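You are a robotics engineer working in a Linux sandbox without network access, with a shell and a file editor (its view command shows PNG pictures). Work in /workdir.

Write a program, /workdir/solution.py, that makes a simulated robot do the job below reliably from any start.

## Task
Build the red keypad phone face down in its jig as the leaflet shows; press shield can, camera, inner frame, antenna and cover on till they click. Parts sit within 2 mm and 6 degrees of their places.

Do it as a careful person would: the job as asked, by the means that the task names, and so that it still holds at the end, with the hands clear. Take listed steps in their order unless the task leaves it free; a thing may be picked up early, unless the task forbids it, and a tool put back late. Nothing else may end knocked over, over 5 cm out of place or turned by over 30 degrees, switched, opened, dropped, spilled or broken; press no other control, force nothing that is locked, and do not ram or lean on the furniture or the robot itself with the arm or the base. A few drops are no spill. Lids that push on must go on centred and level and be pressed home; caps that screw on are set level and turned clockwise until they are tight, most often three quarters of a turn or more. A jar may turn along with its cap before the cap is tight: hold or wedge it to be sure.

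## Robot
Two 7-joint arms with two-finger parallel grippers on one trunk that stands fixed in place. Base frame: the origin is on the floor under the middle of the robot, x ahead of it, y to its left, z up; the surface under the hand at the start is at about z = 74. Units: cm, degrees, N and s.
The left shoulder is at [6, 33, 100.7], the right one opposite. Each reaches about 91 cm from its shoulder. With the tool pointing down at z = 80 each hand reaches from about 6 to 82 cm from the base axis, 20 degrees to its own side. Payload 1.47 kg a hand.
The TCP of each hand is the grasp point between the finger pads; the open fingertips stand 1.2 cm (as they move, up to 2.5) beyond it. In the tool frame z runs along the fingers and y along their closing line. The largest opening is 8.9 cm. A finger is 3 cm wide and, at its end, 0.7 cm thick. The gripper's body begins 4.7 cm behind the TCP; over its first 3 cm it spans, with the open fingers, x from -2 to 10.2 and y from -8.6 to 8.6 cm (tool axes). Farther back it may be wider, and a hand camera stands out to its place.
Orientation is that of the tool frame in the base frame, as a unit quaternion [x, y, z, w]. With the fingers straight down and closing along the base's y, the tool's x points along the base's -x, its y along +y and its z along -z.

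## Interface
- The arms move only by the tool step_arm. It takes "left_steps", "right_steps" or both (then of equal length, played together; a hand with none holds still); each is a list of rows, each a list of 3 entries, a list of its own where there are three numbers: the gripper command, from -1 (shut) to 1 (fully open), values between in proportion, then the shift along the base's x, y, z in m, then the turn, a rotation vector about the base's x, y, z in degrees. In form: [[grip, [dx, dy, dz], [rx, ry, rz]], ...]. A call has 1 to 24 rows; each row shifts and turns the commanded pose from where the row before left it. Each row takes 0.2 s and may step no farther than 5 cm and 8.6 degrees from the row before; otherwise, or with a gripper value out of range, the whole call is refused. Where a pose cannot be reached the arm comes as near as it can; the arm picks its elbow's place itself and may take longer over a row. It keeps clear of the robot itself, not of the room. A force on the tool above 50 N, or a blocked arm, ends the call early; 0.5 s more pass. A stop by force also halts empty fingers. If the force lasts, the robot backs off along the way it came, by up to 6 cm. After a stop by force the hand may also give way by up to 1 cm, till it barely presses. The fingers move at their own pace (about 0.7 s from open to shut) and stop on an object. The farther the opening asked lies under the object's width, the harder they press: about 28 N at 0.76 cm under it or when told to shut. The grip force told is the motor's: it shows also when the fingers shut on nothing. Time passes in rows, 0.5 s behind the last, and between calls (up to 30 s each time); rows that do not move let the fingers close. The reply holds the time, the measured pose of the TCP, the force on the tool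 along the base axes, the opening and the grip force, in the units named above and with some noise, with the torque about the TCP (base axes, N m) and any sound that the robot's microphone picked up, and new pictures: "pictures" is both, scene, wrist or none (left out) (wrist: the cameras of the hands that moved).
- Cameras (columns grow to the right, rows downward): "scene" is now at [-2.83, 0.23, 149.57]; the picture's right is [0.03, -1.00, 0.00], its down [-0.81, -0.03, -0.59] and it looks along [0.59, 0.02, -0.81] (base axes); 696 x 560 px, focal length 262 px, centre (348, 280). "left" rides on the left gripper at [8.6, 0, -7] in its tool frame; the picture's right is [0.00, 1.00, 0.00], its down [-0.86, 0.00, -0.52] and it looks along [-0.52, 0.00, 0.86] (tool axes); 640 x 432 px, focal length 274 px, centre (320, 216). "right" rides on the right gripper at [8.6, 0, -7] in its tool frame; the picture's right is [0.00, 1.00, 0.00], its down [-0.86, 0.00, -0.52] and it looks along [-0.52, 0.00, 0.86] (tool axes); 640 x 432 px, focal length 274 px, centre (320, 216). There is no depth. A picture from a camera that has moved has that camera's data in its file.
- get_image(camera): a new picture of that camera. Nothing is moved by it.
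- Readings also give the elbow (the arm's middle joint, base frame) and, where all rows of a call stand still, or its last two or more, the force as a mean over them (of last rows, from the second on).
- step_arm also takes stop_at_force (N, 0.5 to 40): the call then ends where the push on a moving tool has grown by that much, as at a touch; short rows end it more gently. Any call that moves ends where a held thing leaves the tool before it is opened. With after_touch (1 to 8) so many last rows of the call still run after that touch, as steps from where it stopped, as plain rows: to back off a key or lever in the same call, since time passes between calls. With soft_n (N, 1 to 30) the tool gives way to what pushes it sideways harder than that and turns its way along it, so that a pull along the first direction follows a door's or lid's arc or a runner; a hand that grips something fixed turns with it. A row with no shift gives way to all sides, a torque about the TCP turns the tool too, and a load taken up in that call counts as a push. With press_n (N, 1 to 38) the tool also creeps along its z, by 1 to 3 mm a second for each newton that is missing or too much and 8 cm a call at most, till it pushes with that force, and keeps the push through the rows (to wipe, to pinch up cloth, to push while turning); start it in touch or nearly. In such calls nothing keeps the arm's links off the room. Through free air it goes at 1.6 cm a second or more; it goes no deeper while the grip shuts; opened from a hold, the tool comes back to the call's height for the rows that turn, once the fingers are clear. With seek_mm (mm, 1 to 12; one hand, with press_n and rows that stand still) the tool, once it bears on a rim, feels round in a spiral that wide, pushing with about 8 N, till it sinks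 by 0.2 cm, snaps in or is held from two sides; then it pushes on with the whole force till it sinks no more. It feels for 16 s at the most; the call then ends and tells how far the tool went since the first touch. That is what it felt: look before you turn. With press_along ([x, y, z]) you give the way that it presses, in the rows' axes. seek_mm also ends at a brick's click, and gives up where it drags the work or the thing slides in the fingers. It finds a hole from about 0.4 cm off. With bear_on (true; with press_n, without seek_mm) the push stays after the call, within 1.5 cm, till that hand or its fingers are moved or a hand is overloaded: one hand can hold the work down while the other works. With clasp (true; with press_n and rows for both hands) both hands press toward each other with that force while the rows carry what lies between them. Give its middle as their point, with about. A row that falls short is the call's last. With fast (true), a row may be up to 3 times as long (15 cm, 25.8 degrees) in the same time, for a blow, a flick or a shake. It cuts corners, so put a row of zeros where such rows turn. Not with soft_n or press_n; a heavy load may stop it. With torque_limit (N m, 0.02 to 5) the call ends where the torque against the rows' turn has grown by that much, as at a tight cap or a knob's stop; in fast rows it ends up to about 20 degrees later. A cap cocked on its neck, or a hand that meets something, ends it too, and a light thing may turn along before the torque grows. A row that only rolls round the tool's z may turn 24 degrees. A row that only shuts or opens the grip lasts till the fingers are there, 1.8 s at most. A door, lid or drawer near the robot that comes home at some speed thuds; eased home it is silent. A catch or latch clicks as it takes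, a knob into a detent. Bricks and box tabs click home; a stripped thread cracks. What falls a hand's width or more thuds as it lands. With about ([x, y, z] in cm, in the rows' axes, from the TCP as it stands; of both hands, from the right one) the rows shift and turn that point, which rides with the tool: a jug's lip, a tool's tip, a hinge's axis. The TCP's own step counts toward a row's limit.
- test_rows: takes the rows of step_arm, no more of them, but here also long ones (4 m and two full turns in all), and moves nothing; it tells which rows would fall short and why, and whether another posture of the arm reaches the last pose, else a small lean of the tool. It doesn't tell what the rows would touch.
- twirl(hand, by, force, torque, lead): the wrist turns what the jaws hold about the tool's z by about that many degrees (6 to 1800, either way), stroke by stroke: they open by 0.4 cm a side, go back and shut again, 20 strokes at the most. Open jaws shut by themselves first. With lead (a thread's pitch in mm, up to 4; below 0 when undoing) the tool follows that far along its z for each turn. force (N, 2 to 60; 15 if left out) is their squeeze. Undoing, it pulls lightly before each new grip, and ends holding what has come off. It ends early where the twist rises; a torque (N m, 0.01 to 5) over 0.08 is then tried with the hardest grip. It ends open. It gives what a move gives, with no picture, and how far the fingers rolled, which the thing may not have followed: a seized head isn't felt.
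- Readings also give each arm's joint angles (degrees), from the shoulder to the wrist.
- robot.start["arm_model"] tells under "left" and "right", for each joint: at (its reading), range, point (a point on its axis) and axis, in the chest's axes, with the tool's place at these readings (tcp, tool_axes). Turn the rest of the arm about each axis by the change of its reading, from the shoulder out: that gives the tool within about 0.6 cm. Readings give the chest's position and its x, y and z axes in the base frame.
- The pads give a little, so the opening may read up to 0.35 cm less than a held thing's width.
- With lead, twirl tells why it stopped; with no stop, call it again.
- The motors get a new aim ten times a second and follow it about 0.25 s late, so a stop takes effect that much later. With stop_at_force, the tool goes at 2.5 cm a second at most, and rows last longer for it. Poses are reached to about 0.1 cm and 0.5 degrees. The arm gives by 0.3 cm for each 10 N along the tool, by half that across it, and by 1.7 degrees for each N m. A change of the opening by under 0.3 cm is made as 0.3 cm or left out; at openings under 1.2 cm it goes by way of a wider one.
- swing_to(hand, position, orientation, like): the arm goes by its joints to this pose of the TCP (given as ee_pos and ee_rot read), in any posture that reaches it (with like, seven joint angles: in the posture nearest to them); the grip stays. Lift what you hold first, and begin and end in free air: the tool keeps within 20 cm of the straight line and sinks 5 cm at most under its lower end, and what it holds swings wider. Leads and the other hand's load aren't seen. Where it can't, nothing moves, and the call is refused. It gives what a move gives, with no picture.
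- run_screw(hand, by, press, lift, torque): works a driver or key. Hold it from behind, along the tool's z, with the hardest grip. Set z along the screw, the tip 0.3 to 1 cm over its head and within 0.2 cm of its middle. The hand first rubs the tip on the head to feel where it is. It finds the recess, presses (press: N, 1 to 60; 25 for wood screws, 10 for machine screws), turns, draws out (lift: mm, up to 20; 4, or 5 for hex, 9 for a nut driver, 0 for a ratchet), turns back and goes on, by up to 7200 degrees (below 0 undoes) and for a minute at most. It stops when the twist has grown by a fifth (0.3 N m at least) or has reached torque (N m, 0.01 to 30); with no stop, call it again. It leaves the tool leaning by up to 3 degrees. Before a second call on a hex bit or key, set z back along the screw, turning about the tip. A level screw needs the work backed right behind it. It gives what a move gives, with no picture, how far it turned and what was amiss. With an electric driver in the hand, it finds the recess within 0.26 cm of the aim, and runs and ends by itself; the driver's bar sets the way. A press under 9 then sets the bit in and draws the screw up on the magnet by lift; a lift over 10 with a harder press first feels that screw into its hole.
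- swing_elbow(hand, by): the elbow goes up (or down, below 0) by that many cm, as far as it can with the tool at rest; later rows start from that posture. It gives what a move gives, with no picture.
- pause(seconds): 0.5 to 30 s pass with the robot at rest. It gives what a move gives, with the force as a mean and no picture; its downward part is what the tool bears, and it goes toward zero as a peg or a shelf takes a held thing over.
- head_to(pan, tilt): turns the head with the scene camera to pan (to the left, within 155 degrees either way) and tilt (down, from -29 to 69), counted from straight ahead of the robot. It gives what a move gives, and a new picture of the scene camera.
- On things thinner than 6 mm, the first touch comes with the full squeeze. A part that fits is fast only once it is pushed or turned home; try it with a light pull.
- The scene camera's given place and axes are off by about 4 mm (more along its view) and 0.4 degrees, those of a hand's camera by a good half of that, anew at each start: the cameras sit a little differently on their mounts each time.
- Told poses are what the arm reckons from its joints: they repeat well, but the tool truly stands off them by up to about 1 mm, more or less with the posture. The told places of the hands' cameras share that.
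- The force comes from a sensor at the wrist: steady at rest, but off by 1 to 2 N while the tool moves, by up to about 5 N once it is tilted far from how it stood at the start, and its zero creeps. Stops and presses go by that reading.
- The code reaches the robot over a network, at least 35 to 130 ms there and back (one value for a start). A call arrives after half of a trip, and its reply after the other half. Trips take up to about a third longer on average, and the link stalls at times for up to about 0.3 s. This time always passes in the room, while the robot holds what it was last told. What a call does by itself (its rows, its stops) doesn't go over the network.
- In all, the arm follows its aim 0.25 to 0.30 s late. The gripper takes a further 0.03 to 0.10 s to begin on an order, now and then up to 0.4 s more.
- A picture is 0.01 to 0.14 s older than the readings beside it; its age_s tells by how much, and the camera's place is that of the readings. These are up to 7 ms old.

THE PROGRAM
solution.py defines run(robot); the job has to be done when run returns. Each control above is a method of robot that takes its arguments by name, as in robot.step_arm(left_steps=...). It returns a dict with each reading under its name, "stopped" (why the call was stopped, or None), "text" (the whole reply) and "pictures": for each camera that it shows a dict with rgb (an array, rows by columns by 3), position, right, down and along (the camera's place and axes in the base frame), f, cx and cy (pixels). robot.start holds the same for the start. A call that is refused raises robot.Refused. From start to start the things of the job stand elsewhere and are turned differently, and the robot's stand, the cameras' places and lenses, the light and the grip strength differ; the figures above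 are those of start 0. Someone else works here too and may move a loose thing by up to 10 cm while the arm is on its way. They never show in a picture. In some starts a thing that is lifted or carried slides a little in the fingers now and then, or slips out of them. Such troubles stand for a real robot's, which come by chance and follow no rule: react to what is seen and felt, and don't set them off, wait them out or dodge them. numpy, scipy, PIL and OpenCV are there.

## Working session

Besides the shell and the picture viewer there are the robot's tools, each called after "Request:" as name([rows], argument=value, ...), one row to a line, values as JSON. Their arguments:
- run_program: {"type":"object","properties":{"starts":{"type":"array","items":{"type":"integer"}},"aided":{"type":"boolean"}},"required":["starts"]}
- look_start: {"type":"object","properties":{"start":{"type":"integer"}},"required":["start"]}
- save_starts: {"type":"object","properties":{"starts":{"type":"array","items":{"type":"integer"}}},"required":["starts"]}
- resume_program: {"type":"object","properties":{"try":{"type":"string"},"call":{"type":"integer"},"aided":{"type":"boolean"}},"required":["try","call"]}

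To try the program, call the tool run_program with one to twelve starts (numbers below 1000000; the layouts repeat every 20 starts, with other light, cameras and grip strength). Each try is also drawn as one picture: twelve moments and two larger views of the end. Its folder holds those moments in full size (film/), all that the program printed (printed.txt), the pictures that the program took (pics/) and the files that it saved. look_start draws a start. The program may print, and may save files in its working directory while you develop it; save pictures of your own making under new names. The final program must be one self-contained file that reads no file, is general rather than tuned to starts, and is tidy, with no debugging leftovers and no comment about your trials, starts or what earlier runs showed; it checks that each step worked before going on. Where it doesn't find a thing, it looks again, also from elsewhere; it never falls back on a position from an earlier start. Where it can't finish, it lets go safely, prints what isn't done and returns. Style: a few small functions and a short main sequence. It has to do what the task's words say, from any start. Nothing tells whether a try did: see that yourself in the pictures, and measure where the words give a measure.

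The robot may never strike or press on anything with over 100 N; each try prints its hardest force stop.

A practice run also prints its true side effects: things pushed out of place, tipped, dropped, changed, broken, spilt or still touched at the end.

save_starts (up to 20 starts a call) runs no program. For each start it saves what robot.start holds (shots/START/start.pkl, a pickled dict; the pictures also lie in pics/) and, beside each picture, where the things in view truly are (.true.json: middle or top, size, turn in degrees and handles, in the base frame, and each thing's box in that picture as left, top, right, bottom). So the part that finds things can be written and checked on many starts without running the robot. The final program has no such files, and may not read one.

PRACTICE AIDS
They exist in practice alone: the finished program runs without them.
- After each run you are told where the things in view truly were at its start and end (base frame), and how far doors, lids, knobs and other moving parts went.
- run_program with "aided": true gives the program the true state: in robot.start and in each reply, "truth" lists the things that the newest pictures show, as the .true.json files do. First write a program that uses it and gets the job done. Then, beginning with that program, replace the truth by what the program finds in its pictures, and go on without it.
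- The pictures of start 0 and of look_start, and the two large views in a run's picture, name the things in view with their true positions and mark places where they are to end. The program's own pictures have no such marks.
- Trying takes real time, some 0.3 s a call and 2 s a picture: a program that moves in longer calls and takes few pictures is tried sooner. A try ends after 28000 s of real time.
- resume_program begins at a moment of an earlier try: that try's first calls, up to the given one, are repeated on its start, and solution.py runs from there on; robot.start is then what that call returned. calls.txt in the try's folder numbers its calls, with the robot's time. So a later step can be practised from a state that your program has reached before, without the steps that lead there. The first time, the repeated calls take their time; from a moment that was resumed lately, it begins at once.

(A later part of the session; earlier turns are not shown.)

```bash
cd /workdir && cat src/c_vision.py src/c_wfind.py src/d_hand.py
```

```text
# ---------------------------------------------------------------- poses and pictures


def pose(position=(0, 0, 0), turn=(0, 0, 0)):
    """A 4 x 4 pose from a position and a rotation vector."""
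    matrix = np.eye(4)
    matrix[:3, :3] = Rotation.from_rotvec(np.array(turn, float), degrees=True).as_matrix()
    matrix[:3, 3] = position
    return matrix


def flat(position, yaw=0.0):
    return pose(position, (0, 0, yaw))


def apply(matrix, points):
    return points @ matrix[:3, :3].T + matrix[:3, 3]


def turn_of(matrix):
    return Rotation.from_matrix(matrix[:3, :3]).as_rotvec(degrees=True)


def yaw_of(matrix):
    return np.degrees(np.arctan2(matrix[1, 0], matrix[0, 0]))


def tilt_of(matrix):
    return np.degrees(np.arccos(min(1.0, matrix[2, 2])))


inv = np.linalg.inv


class View:
    """A picture, its camera's pose, and boxes (pose, low corner, high corner) that block the sight."""

    def __init__(self, picture, mount=np.eye(4), blinds=()):
        self.rgb = cv2.GaussianBlur(picture['rgb'].astype('f4'), (0, 0), 0.6)
        self.told = pose(picture['position'])
        self.told[:3, :3] = Rotation.from_matrix(np.c_[picture['right'], picture['down'], picture['along']]).as_matrix()
        self.camera = self.told @ mount
        self.focal, self.centre = picture['f'], np.array([picture['cx'], picture['cy']]) - 0.5
        self.blinds = list(blinds)

    def project(self, points, camera=None):
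        local = apply(inv(self.camera if camera is None else camera), points)
        return self.focal * local[..., :2] / np.maximum(local[..., 2:], 1e-3) + self.centre

    def sees(self, points):
        pixels = self.project(points)
        seen = ((pixels > 3) & (pixels < np.array(self.rgb.shape[1::-1]) - 4)).all(axis=-1)
        for frame, low, high in self.blinds:
            eye = apply(inv(frame), self.camera[:3, 3])
            ray = apply(inv(frame), points) - eye + 1e-9
            one, other = (low - eye) / ray, (high - eye) / ray
            enters, leaves = np.minimum(one, other).max(axis=-1), np.maximum(one, other).min(axis=-1)
            seen &= (enters > leaves) | (enters > 1) | (leaves < 0)
        return seen

    def sample(self, pixels):
        pixels = pixels.astype('f4')
        return cv2.remap(self.rgb, pixels[..., 0], pixels[..., 1], cv2.INTER_LINEAR, borderMode=cv2.BORDER_REPLICATE)


def visible_edges(shape, place, view):
    """The edge points that a view shows: in the part's frame, as pixels, their normals there, their numbers."""
    eye = apply(inv(place), view.camera[:3, 3])
    points = shape.points.copy()
    wall_shows = ((eye - points) * shape.normals).sum(axis=1) > 0
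    points[:, 2] -= shape.depths * wall_shows
    numbers = np.flatnonzero(view.sees(apply(place, points)))
    points = points[numbers]
    pixels = view.project(apply(place, points))
    tangents = view.project(apply(place, points + 0.01 * np.cross((0, 0, 1), shape.normals[numbers]))) - pixels
    normals = tangents[:, ::-1] * (-1, 1) / np.linalg.norm(tangents, axis=1, keepdims=True)
    return points, pixels, normals, numbers


def edge_strength(view, pixels, normals, tones):
    """How fast the colour changes along the normals: in the print's sense, or in any for an outline."""
    change = view.sample(pixels + 0.7 * normals[:, None]) - view.sample(pixels - 0.7 * normals[:, None])
    printed = tones.any(axis=1)[:, None]
    return np.where(printed, np.einsum('ijk,ik->ij', change, tones), np.linalg.norm(change, axis=2))


def best_shift(shape, place, view, span):
    """The shift in pixels, up to span, that lays the part's edges best on those of the picture."""
    _, pixels, normals, numbers = visible_edges(shape, place, view)
    if len(pixels) < 10 or not span:
        return np.zeros(2)
    shifts = np.mgrid[-span:span + 1, -span:span + 1].reshape(2, -1).T
    strength = edge_strength(view, pixels[:, None] + shifts, normals, shape.tones[numbers])
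    return shifts[np.tanh(np.maximum(strength, 0) / 40).sum(axis=0).argmax()]


def match_edges(shape, place, view, reach, span=0):
    """Pairs edge points with the nearest strong edges of the picture, up to reach pixels off."""
    points, pixels, normals, numbers = visible_edges(shape, place, view)
    if not len(points):
        return points, pixels, normals, np.zeros(0), numbers
    pixels = pixels + best_shift(shape, place, view, span)
    offsets = np.arange(-reach - 0.5, reach + 0.6, 0.5)
    strength = edge_strength(view, pixels[:, None] + offsets[:, None] * normals[:, None], normals, shape.tones[numbers])
    before, here, after = strength[:, :-2], strength[:, 1:-1], strength[:, 2:]
    peaks = np.where((here > before) & (here >= after), here * np.exp(-(offsets[1:-1] / reach) ** 2), 0)
    best = np.arange(len(points)), peaks.argmax(axis=1)
    bend = np.minimum(before[best] - 2 * here[best] + after[best], -1e-6)
    shift = offsets[1:-1][best[1]] + 0.25 * np.clip((before[best] - after[best]) / bend, -1, 1)
    weights = np.clip((here[best] - 6) / 24, 0, 1) * (peaks[best] > 0)
    return points, pixels + shift[:, None] * normals, normals, weights, numbers


def fit(shape, guess, views, spread, mount_spread=(0,) * 6, span=0):
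    """Fits a pose to the views. spread tells how far it may lie from the guess (3 shifts, 3 turns, in
    the part's axes), mount_spread how far the camera may sit from where the views have it.
    Returns the pose, the share of edge points that agree with it, and the change to the camera."""
    spread = np.r_[spread, mount_spread, [0.008] * 3 * len(views)]
    free = np.flatnonzero(spread)

    def unpack(values):
        full = np.zeros(len(spread))
        full[free] = values * spread[free]
        mount = pose(full[6:9], full[9:12])
        cameras = [pose(shake) @ camera @ mount for shake, camera in zip(full[12:].reshape(-1, 3), told)]
        return guess @ pose(full[:3], full[3:6]), cameras, mount

    def misses(values):
        place, cameras, _ = unpack(values)
        return np.concatenate([((view.project(apply(place, points), camera) - targets) * normals).sum(axis=1)
                               for view, camera, (points, targets, normals, _, _) in zip(views, cameras, matches)])

    told = [view.camera for view in views]
    values = np.zeros(len(free))
    for reach, span in ((3, span), (3, 0), (2, 0), (1.5, 0), (1.5, 0)):
        place, cameras, _ = unpack(values)
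        for view, camera in zip(views, cameras):
            view.camera = camera
        matches = [match_edges(shape, place, view, reach, span) for view in views]
        strengths = np.concatenate([match[3] for match in matches])
        miss = misses(values)
        slopes = np.array([misses(values + step) - miss for step in 1e-3 * np.eye(len(free))]).T / 1e-3
        step = np.zeros(len(free))
        for width in (4 * span + 0.25 * reach,) + (0.25 * reach,) * 4:
            weights = strengths / (1 + ((miss + slopes @ step) / width) ** 2) / 0.6 ** 2
            step = -np.linalg.solve(slopes.T * weights @ slopes + np.eye(len(free)), slopes.T * weights @ miss + values)
        values = values + step
    for view, camera in zip(views, told):
        view.camera = camera
    agree = (strengths > 0.1) & (np.abs(misses(values)) < 0.7)
    place, _, mount = unpack(values)
    return place, agree.sum() / max(len(agree), 20), mount



# ---------------------------------------------------------------- finding things in a picture


def top_view(view, middle, span, scale):
    """The level square about middle as seen from above, which of its pixels are seen, and their places."""
    steps = np.arange(-span, span, 1 / scale)
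    points = np.stack(np.meshgrid(steps, steps, [0.0]), axis=-1)[:, :, 0] + middle
    seen = view.sees(points)
    rows, columns = np.flatnonzero(seen.any(axis=1)), np.flatnonzero(seen.any(axis=0))
    if not len(rows):
        return None
    crop = np.s_[rows[0]:rows[-1] + 1, columns[0]:columns[-1] + 1]
    return view.sample(view.project(points[crop])), seen[crop], points[crop]


def template(shape, yaw, scale):
    """A drawing of the part on the mat, and the mask of the part with a margin."""
    half = int((np.linalg.norm(shape.size) / 2 + 0.4) * scale) + 1
    image = np.full((8 * half + 4, 8 * half + 4, 3), MAT, 'u1')
    mask = np.zeros(image.shape[:2], 'u1')

    def pixels(polygon):
        return [np.round((polygon @ flat((0, 0, 0), yaw)[:2, :2].T * scale + half) * 4 + 1.5).astype('i4')]

    for polygon, colour, _, _ in shape.patches:
        cv2.fillPoly(image, pixels(polygon), colour)
    cv2.fillPoly(mask, pixels(box(0, 0, *(shape.size + 0.8))), 1)
    image = cv2.resize(image, None, fx=0.25, fy=0.25, interpolation=cv2.INTER_AREA).astype('f4')
    return cv2.GaussianBlur(image, (0, 0), 0.7), mask[2::4, 2::4].astype('f4')


def likeness(image, seen, drawing, mask):
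    """For each pixel, how well the drawing's colour contrasts match the picture's around it (1 at best)."""
    def total(values, weights):
        return cv2.filter2D(values, -1, weights, borderType=cv2.BORDER_CONSTANT)

    area = mask.sum()
    drawing = (drawing - (drawing * mask[..., None]).sum(axis=(0, 1)) / area) * mask[..., None]
    shared = sum(total(image[..., k].copy(), drawing[..., k].copy()) for k in range(3))
    spread = total((image ** 2).sum(axis=2), mask) - (total(image, mask) ** 2).sum(axis=2) / area
    score = shared / np.sqrt((drawing ** 2).sum() * (np.maximum(spread, 0) + 20 ** 2 * area))
    return score * (total(seen.astype('f4'), mask) > 0.9 * area)


def sightings(shape, views, middle, span):
    """Scores and level poses of what looks like the part within span of middle, the best first."""
    scale = np.clip(22 / shape.size.max(), 4, 10)
    yaws = np.arange(0, shape.symmetry or 1, 5 if shape.size.max() > 8 else 10)
    drawings = [template(shape, yaw, scale) for yaw in yaws]
    found = []
    for top in filter(None, (top_view(view, middle, span + shape.size.max() / 2 + 1, scale) for view in views)):
        image, seen, points = top
        scores = np.array([likeness(image - image.mean(axis=(0, 1)), seen, *drawing) for drawing in drawings])
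        best = scores.max(axis=0) * (np.abs(points - middle).max(axis=2) < span)
        for peak in zip(*np.nonzero((best > 0.4) & (best >= cv2.dilate(best, np.ones((9, 9)))))):
            found.append((best[peak], flat(points[peak], yaws[scores[(slice(None), *peak)].argmax()])))
    distinct = []
    for score, place in sorted(found, key=lambda sighting: -sighting[0])[:60]:
        if all(np.linalg.norm((place - other)[:2, 3]) > 1.5 for _, other in distinct):
            distinct.append((score, place))
    return distinct


# ---------------------------------------------------------------- a hand

WIDEST = 8.9
FLIP = pose(turn=(0, 180, 0))


def finger_length(gap):
    """How far the fingertips stand beyond the TCP."""
    return np.interp(gap, (0, 2, 3, 4, 5, 5.6, 7, 8.9), (2.46, 2.55, 2.52, 2.45, 2.33, 2.24, 1.92, 1.25))


def raised(place, by):
    return pose((0, 0, by)) @ place


class Hand:
    """An arm. Its place is the TCP's pose, with z up the fingers and x away from the camera."""

    def __init__(self, robot, side):
        self.robot, self.side = robot, side
        self.sign = 1 if side == 'left' else -1
        self.shoulder = np.array([6, 33 * self.sign])
        self.mount, self.opening = np.eye(4), WIDEST
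        self.read(robot.start)

    def read(self, reply):
        turn = Rotation.from_quat(reply[self.side + '_ee_rot']).as_rotvec(degrees=True)
        self.place = pose(reply[self.side + '_ee_pos'], turn) @ FLIP
        self.gap = reply[self.side + '_finger_gap']
        return reply

    def terms(self, place):
        """Position, yaw within the wrist's range, and lean."""
        yaw = self.sign * ((self.sign * yaw_of(place) + 70) % 360 - 70)
        return np.r_[place[:3, 3], yaw, turn_of(flat((0, 0, 0), -yaw) @ place)]

    def rows(self, targets, stride):
        """Rows that lead from the present place through the targets."""
        rows, before = [], self.place
        for target in targets:
            one, other = self.terms(before), self.terms(target)
            count = 1 + int(max(np.linalg.norm((other - one)[:3]) / stride, np.linalg.norm((other - one)[3:]) / 8))
            for terms in np.linspace(one, other, count + 1)[1:]:
                place = flat(terms[:3], terms[3]) @ pose(turn=terms[4:])
                rows.append([2 * self.opening / WIDEST - 1, list((place - before)[:3, 3] / 100),
                             list(turn_of(place @ inv(before)))])
                before = place
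        return rows

    def move(self, *targets, stride=4.0, rest=1, **options):
        rows = self.rows(list(targets) + [targets[-1]] * rest, stride)
        for first in range(0, len(rows), 24):
            reply = self.read(self.robot.step_arm(**{self.side + '_steps': rows[first:first + 24]}, **options))
            if reply['stopped']:
                break
        return reply

    def grip(self, opening):
        self.opening = np.clip(opening, 0, WIDEST)
        return self.move(self.place)

    def settle(self, target, within=0.02, tries=12):
        """Lands on the target again and again, until it is hit that closely."""
        self.move(target)
        for attempt in range(tries):
            miss = (target - self.place)[:3, 3]
            if np.abs(miss / (1, 1, 2)).max() <= within * (1 + attempt / tries):
                break
            self.move(raised(target, 0.3), target)

    def look(self):
        """A view from the hand's camera, in which the fingers block the sight."""
        picture = self.move(self.place, rest=0, pictures='wrist')['pictures'][self.side]
        tip, half = finger_length(self.gap), self.gap / 2
        blinds = [(self.place, np.array([-3, -9, 4.5]), np.array([3, 9, 20]))]
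        for side in (self.place, self.place @ flat((0, 0, 0), 180)):
            blinds += [(side, np.array([-1.6, half - 0.1, -tip - 0.1]), np.array([1.6, half + 0.9, 3])),
                       (side, np.array([-1.6, half, 1.5 - tip]), np.array([1.6, half + 1.6, 6])),
                       (side, np.array([-1.8, half - 1, 4 - tip]), np.array([1.8, 9, 6]))]
        return View(picture, self.mount, blinds)
```

```bash
cd /workdir && cat expc.py expd.py exp3.py
```

```text
np.set_printoptions(precision=3,suppress=True,linewidth=200)
TRUE={'keymat':'white keymat','screen':'small screen','earpiece':'gold earpiece','main board':'green main board','shield can':'shield can','camera':'square camera','sim card':'yellow sim card','motor':'blue vibration motor','inner frame':'grey inner frame','antenna':'orange antenna','loudspeaker':'round loudspeaker','battery':'white battery pack','cover':'red battery cover','shell':'red face shell'}
# name, base, seat, yaw, offset, depth, height of release, press
STEPS=[('keymat','shell',(-2.9,0,.3),0,(0,0),.15,.26,0),
('screen','shell',(2.1,0,.33),-90,(0,0),.15,.15,0),
('earpiece','shell',(5.22,0,.37),0,(-.95,0),.15,.14,0),
('main board','shell',(0,0,.48),0,(0,0),.17,.1,0),
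('shield can','main board',(-3.8,0,.3),0,(0,0),.18,0,1),
('camera','main board',(4.1,0,.59),0,(0,0),.25,0,1),
('sim card','main board',(.8,0,.09),0,(0,0),.13,.23,0),
('motor','main board',(3.9,-1.7,.65),-90,(0,-.6),.3,0,0),
('inner frame','main board',(0,0,.5),0,(0,0),.35,0,1),
('antenna','inner frame',(5.36,-.36,.45),0,(0,0),.22,0,1),
('loudspeaker','inner frame',(-4.4,.4,.42),0,(0,0),.16,0,0),
('battery','inner frame',(.05,0,.5),0,(0,0),.3,0,0),
('cover','inner frame',(0,0,.77),0,(0,0),.8,0,1)]
N=[0]
def show(tag,shape,place,views):
    N[0]+=1
    cv2.imwrite('o%02d_%s.png'%(N[0],tag.replace(' ','_')),np.hstack([overlay(shape,place,v) for v in views])[...,::-1])
def fmt(P): return '%s turn %s'%(P[:3,3],turn_of(P).round(2))
def rough(robot,name):
    t=[t for t in robot.start['truth'] if t['name']==TRUE[name]][0]
    z=t['foot_top_z'][0]-SHAPES[name].low[2]
    return flat((*t['centre'][:2],z),t['yaw']+90)
def hover(place,h=5.5): return raised(flat(place[:3,3],yaw_of(place)),h)
def travel(hand,target):
    z=max(82.5,target[2,3]); a=hand.place.copy(); a[2,3]=max(a[2,3],z); b=target.copy(); b[2,3]=z
    return hand.move(a,b,target)
def pair(hand,above,extra=lambda:[]):
    side=min((above@pose((0,s,0)) for s in (6,-6)),key=lambda p:np.linalg.norm(p[:2,3]-hand.shoulder))
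    travel(hand,side); v=[hand.look()]; v[-1].blinds+=extra(); hand.move(above); v.append(hand.look()); v[-1].blinds+=extra()
    return v
def calibrate(hand,shell):
    views=[]
    for x,y,yaw in ((0,4,0),(0,-4,0),(4,0,0),(-3,3*hand.sign,90*hand.sign),(3,3*hand.sign,90*hand.sign)):
        travel(hand,flat(shell[:3,3]+(x,y,5.5),yaw)); views.append(hand.look())
    S=SHAPES['shell']
    shell,q,m=fit(S,shell,views,(.5,.5,.5,0,0,3),(.25,.25,.25,.3,.3,.3),span=14)
    hand.mount=m
    for v in views: v.camera=v.told@m
    shell,q,m=fit(S,shell,views,(.5,.5,.5,0,0,3),(.1,.1,.1,.3,.3,.3)); hand.mount=hand.mount@m
    for v in views: v.camera=v.told@hand.mount
    show('cal',S,shell,views)
    print('cal',fmt(shell),q,'mount',fmt(hand.mount))
    hand.opening=4.6; travel(hand,raised(shell,.37+finger_length(4.6)+.8))
    r=hand.move(raised(hand.place,-1.6),stride=.15,stop_at_force=3)
    dz=hand.place[2,3]-finger_length(hand.gap)-.38-shell[2,3]
    print('touch',r['stopped'],hand.gap,dz)
    hand.mount=inv(views[0].told)@raised(views[0].camera,dz)
    hand.move(raised(hand.place,3)); hand.opening=WIDEST
    return raised(shell,dz)
def park(hand): travel(hand,flat((32,hand.shoulder[1]*1.3,98)))
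def bare(v):
    import copy
    v=copy.copy(v); v.blinds=v.blinds[:7]; return v
View.bare=staticmethod(bare)

import time,copy
def notes(r): return [l[:60] for l in r['text'].split('\n') if not l.startswith(('left_','right_','left j','right j','clock','chest','head'))]
# name, base, seat, turn, offset, depth, floor, click
STEPS=[('keymat','shell',(-2.9,0,.3),0,(0,0),.5,.37,0),
('screen','shell',(2.1,0,.33),90,(0,0),.5,.30,0),
('earpiece','shell',(5.22,0,.37),0,(0,0),.42,.37,0),
('main board','shell',(0,0,.48),0,(0,0),.5,.37,0),
('shield can','main board',(-3.8,0,.3),0,(0,0),.42,.05,1),
('camera','main board',(4.1,0,.59),0,(0,0),.42,.26,1),
('sim card','main board',(.8,0,.09),0,(0,0),.5,.16,0),
('motor','main board',(3.9,-1.7,.65),90,(0,-.6),.42,.22,0),
('inner frame','main board',(0,0,.5),0,(0,0),.4,-.1,1),
('antenna','inner frame',(5.36,-.36,.45),0,(0,0),.42,.25,1),
('loudspeaker','inner frame',(-4.4,.4,.42),0,(0,0),.42,.25,0),
('battery','inner frame',(.05,0,.5),0,(0,0),.45,.29,0),
('cover','inner frame',(0,0,.77),0,(0,0),.8,-2,1)]
def stereo(hand,above,both=True):
    sides=sorted((raised(above,0)@pose((0,s,0)) for s in (6,-6)),key=lambda p:np.linalg.norm(p[:2,3]-hand.shoulder))
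    sides=sides[::-1] if both and np.linalg.norm(sides[1][:2,3]-hand.shoulder)<70 else sides[:1]
    views=[]
    for i,p in enumerate(sides+[above]):
        (travel(hand,p) if i==0 and np.linalg.norm((p-hand.place)[:2,3])>9 else hand.move(p)); v=hand.look(); v.hand=hand.place; views.append(v)
    return views
def blocked(views,fn):
    out=[]
    for v in views:
        v=copy.copy(v); v.blinds=v.blinds+fn(v); out.append(v)
    return out
def in_hand(views):
    out=[]
    for v in views:
        v=copy.copy(v); k=inv(v.hand); v.camera=k@v.camera; v.blinds=[(k@f,a,b) for f,a,b in v.blinds]; out.append(v)
    return out
def feel(hand,force=4):
    hand.move(raised(hand.place,-1.6),stride=.2,stop_at_force=2)
    return hand.move(*[hand.place]*3,press_n=force)
def calibrate(hand,shell):
    views=[]
    for x,y,yaw in ((0,4,0),(0,-4,0),(4,0,0),(-3,3*hand.sign,90*hand.sign),(3,3*hand.sign,90*hand.sign)):
        travel(hand,flat(shell[:3,3]+(x,y,5.5),yaw)); views.append(hand.look())
    S=SHAPES['shell']
    shell,q,m=fit(S,shell,views,(.5,.5,.5,0,0,3),(.25,.25,.25,.3,.3,.3),span=14)
    hand.mount=m
    for v in views: v.camera=v.told@m
    shell,q,m=fit(S,shell,views,(.5,.5,.5,0,0,3),(.1,.1,.1,.3,.3,.3)); hand.mount=hand.mount@m
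    for v in views: v.camera=v.told@hand.mount
    print('cal',fmt(shell),q,'mount',fmt(hand.mount))
    dzs=[]
    for op,at in ((4.6,flat((0,0,0))),(4.6,flat((2,0,0))),(0,flat((0,2.2*hand.sign,0)))):
        hand.opening=op; hand.move(raised(shell@at,.37+finger_length(op)+2),raised(shell@at,.37+finger_length(op)+.7),rest=3)
        r=feel(hand)
        dzs.append(hand.place[2,3]-finger_length(hand.gap)-.37-shell[2,3])
        print('touch',notes(r),hand.gap,r[hand.side+'_force'],'dz %.3f floor %.3f'%(dzs[-1],shell[2,3]+dzs[-1]))
        hand.move(raised(hand.place,2))
    dz=np.mean(dzs[:2])
    hand.mount=inv(views[0].told)@raised(views[0].camera,dz)
    hand.opening=WIDEST
    return raised(shell,dz)

LIKE=[30,-10,-10,112,-3,78,-120]
def home(hand):
    p=flat((42,48*hand.sign,100),60*hand.sign)@FLIP
    r=hand.read(hand.robot.swing_to(hand=hand.side,position=list(p[:3,3]),orientation=list(Rotation.from_matrix(p[:3,:3]).as_quat()),like=LIKE))
    print('home',hand.side,r[hand.side+'_joint angles'],r['stopped'],fmt(hand.place))

import time,copy
def notes(r): return [l[:60] for l in r['text'].split('\n') if not l.startswith(('left_','right_','left j','right j','clock','chest','head'))]
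# name, base, seat, turn, offset, depth, floor, click
STEPS=[('keymat','shell',(-2.9,0,.3),0,(0,0),.5,.37,0),
('screen','shell',(2.1,0,.33),90,(0,0),.5,.30,0),
('earpiece','shell',(5.22,0,.37),0,(0,0),.42,.37,0),
('main board','shell',(0,0,.48),0,(0,0),.5,.37,0),
('shield can','main board',(-3.8,0,.3),0,(0,0),.42,.05,1),
('camera','main board',(4.1,0,.59),0,(0,0),.42,.26,1),
('sim card','main board',(.8,0,.09),0,(0,0),.5,.16,0),
('motor','main board',(3.9,-1.7,.65),90,(0,-.6),.42,.22,0),
('inner frame','main board',(0,0,.5),0,(0,0),.4,-.1,1),
('antenna','inner frame',(5.36,-.36,.45),0,(0,0),.42,.25,1),
('loudspeaker','inner frame',(-4.4,.4,.42),0,(0,0),.42,.25,0),
('battery','inner frame',(.05,0,.5),0,(0,0),.45,.29,0),
('cover','inner frame',(0,0,.77),0,(0,0),.8,-2,1)]
def stereo(hand,above,both=True):
    sides=sorted((raised(above,0)@pose((0,s,0)) for s in (6,-6)),key=lambda p:np.linalg.norm(p[:2,3]-hand.shoulder))
    sides=sides[::-1] if both and np.linalg.norm(sides[1][:2,3]-hand.shoulder)<70 else sides[:1]
    views=[]
    for i,p in enumerate(sides+[above]):
        (travel(hand,p) if i==0 and np.linalg.norm((p-hand.place)[:2,3])>9 else hand.move(p)); v=hand.look(); v.hand=hand.place; views.append(v)
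    return views
def blocked(views,fn):
    out=[]
    for v in views:
        v=copy.copy(v); v.blinds=v.blinds+fn(v); out.append(v)
    return out
def in_hand(views):
    out=[]
    for v in views:
        v=copy.copy(v); k=inv(v.hand); v.camera=k@v.camera; v.blinds=[(k@f,a,b) for f,a,b in v.blinds]; out.append(v)
    return out
def feel(hand,force=4):
    hand.move(raised(hand.place,-1.6),stride=.2,stop_at_force=2)
    return hand.move(*[hand.place]*3,press_n=force)
def calibrate(hand,shell):
    views=[]
    for x,y,yaw in ((0,4,0),(0,-4,0),(4,0,0),(-3,3*hand.sign,90*hand.sign),(3,3*hand.sign,90*hand.sign)):
        travel(hand,flat(shell[:3,3]+(x,y,5.5),yaw)); views.append(hand.look())
    S=SHAPES['shell']
    shell,q,m=fit(S,shell,views,(.5,.5,.5,0,0,3),(.25,.25,.25,.3,.3,.3),span=14)
    hand.mount=m
    for v in views: v.camera=v.told@m
    shell,q,m=fit(S,shell,views,(.5,.5,.5,0,0,3),(.1,.1,.1,.3,.3,.3)); hand.mount=hand.mount@m
    for v in views: v.camera=v.told@hand.mount
    print('cal',fmt(shell),q,'mount',fmt(hand.mount))
    dzs=[]
    for op,at in ((4.6,flat((0,0,0))),(4.6,flat((2,0,0))),(0,flat((0,2.2*hand.sign,0)))):
        hand.opening=op; hand.move(raised(shell@at,.37+finger_length(op)+2),raised(shell@at,.37+finger_length(op)+.7),rest=3)
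        r=feel(hand)
        dzs.append(hand.place[2,3]-finger_length(hand.gap)-.37-shell[2,3])
        print('touch',notes(r),hand.gap,r[hand.side+'_force'],'dz %.3f floor %.3f'%(dzs[-1],shell[2,3]+dzs[-1]))
        hand.move(raised(hand.place,2))
    dz=np.mean(dzs[:2])
    hand.mount=inv(views[0].told)@raised(views[0].camera,dz)
    hand.opening=WIDEST
    return raised(shell,dz)
def run(robot):
    t0=time.time(); rng=np.random.default_rng(int(robot.start['left_ee_pos'][0]*100))
    L,R=Hand(robot,'left'),Hand(robot,'right'); sh=rough(robot,'shell'); pics={}
    for h in (L,R):
        for i,dx in enumerate((-9,3)):
            travel(h,flat((min(sh[0,3]+dx,68),sh[1,3]+19*h.sign,93))); pics[h.side,i]=h.move(h.place,pictures='wrist')['pictures'][h.side]
        park(h)
    import pickle; pickle.dump(dict(pics=pics,truth=robot.start['truth'],scene=robot.start['pictures']['scene']),open('survey.pkl','wb'))
    sh=calibrate(R,raised(sh,-.35)); park(R); shl=calibrate(L,sh)
    cur=L; placed={'shell':np.eye(4)}; shell={'left':shl,'right':sh}
    for name,base,seat,yaw,off,depth,floor,click in STEPS:
        S=SHAPES[name]; P=rough(robot,name); print('=====',name,round(time.time()-t0)); rnd=name=='loudspeaker'
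        if name=='camera': P=flat(P[:3,3],(yaw_of(P)+45)%90-45)
        hand=L if P[1,3]>sh[1,3] else R
        if name=='cover' and yaw_of(P)<-50: yaw=180
        if hand is not cur: park(cur); cur=hand
        width=S.size[1 if yaw!=90 else 0]
        G=flat((*off,finger_length(width)-depth),yaw*hand.sign)
        hand.opening=WIDEST
        views=stereo(hand,hover(P@G,3),False)
        P,q,_=fit(S,P,views,(.5,.5,.5,0,0,0 if rnd else 4),span=10); print('found',fmt(P),'%.2f'%q)
        if q<.6: show('found '+name,S,P,views); print('NOT FOUND'); break
        hand.opening=min(width+.7,WIDEST); hand.move(raised(P@G,1.2),rest=2); hand.settle(P@G,.03,5)
        H=inv(hand.place)@P
        r=hand.grip(width-.8); print('gap',hand.gap,width,r[hand.side+'_finger_force'],r[hand.side+'_force'],'was',fmt(H))
        if hand.gap<width-.3: print('NOT GRIPPED'); break
        hand.move(raised(hand.place,2),stride=1)
        B=shell[hand.side]@placed[base]; seat=flat(seat)
        def others(v): return [(shell[hand.side]@p,SHAPES[n].low-.1,SHAPES[n].high+.1) for n,p in placed.items() if list(placed).index(n)>list(placed).index(base)]
        views=stereo(hand,raised(B@seat@inv(H),2.5))
        H1,q,_=fit(S,H,in_hand(views),(.15,.15,.015,2,2,0 if rnd else 1),span=4); print('held',fmt(inv(H)@H1),'%.2f'%q); show('held '+name,S,H1,in_hand(views))
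        H2,q,_=fit(S,H1,in_hand(views),(.2,.2,.2,2,2,0 if rnd else 1)); print('held free',fmt(inv(H)@H2),'%.2f'%q)
        bv=blocked(views,lambda v:[(v.hand@H1,S.low-.1,S.high+.1)]+others(v))
        B2,q,_=fit(SHAPES[base],B,bv,(.1,.1,.1,0,0,.5),span=3); print('base',fmt(inv(B)@B2),'%.2f'%q); show('base '+name,SHAPES[base],B2,bv)
        err=np.eye(4) if S.size[0]>10 else flat((*rng.uniform(-.13,.13,2),0),rng.uniform(-2,2))
        T=B2@seat@err@inv(H1)
        tips=np.array([(x,y,-finger_length(width)) for x in (-1.5,1.5) for y in (-width/2-.7,width/2+.7)])
        drop=max(.22 if click else .08,floor+.05-apply(inv(B2)@T,tips)[:,2].min())
        hand.settle(raised(T,drop+(1.0 if S.size[0]>10 else 0)))
        if S.size[0]>10:
            r=hand.move(raised(T,drop),stride=.15,stop_at_force=3); print('down',notes(r))
        print('hover',fmt(inv(B2@seat)@hand.place@H1),'err',fmt(err))
        r=hand.grip(width+.4); print('open',hand.gap,r[hand.side+'_force'],notes(r))
        hand.move(raised(hand.place,2),stride=.7)
        def result(tag):
            hand.opening=WIDEST
            views=stereo(hand,hover(B2@seat,5),False)
            Q,q,_=fit(S,B2@seat,views,(.3,.3,.3,5,5,0 if rnd else 4),span=8); show(tag+' '+name,S,Q,views)
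            Bq,qb,_=fit(SHAPES[base],B2,blocked(views,lambda v:[(Q,S.low-.1,S.high+.1)]+others(v)),(.1,.1,.1,.5,.5,.5),span=3)
            print(tag,fmt(inv(Bq@seat)@Q),'%.2f'%q,'base',fmt(inv(B2)@Bq),'%.2f'%qb)
        result('DROP')
        top=raised(B2@seat,S.high[2]+finger_length(0)); top=flat(top[:3,3],0)
        def tipz(): return (hand.place-top)[:3,3]
        hand.opening=0; hand.move(raised(top,2.5),raised(top,.9),rest=3)
        r=feel(hand); print('feel',tipz(),r[hand.side+'_force'],notes(r))
        c=hand.place.copy(); c[:2,3]=top[:2,3]
        a=np.arange(1,23)*np.pi/4; rad=np.minimum(np.arange(1,23)*.02+.05,.25)
        r=hand.move(*[c@flat((x*np.cos(t),x*np.sin(t),0)) for x,t in zip(rad,a)],c,press_n=4); print('rub',tipz(),r[hand.side+'_force'],notes(r))
        hand.move(raised(hand.place,2)); result('RUBBED')
        if click:
            hand.opening=0; hand.move(raised(top,2.5),raised(top,.9),rest=3); r=feel(hand); print('feel',tipz())
            for f in (12,20,28,35):
                r=hand.move(*[hand.place]*6,press_n=f); print('press',f,tipz(),r[hand.side+'_force'],notes(r))
                if 'snap' in r['text']: break
            r=hand.move(raised(hand.place,2),stride=.5); print('up',notes(r)); result('PRESSED')
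        placed[name]=placed[base]@seat
    hand.opening=WIDEST; park(cur)
```

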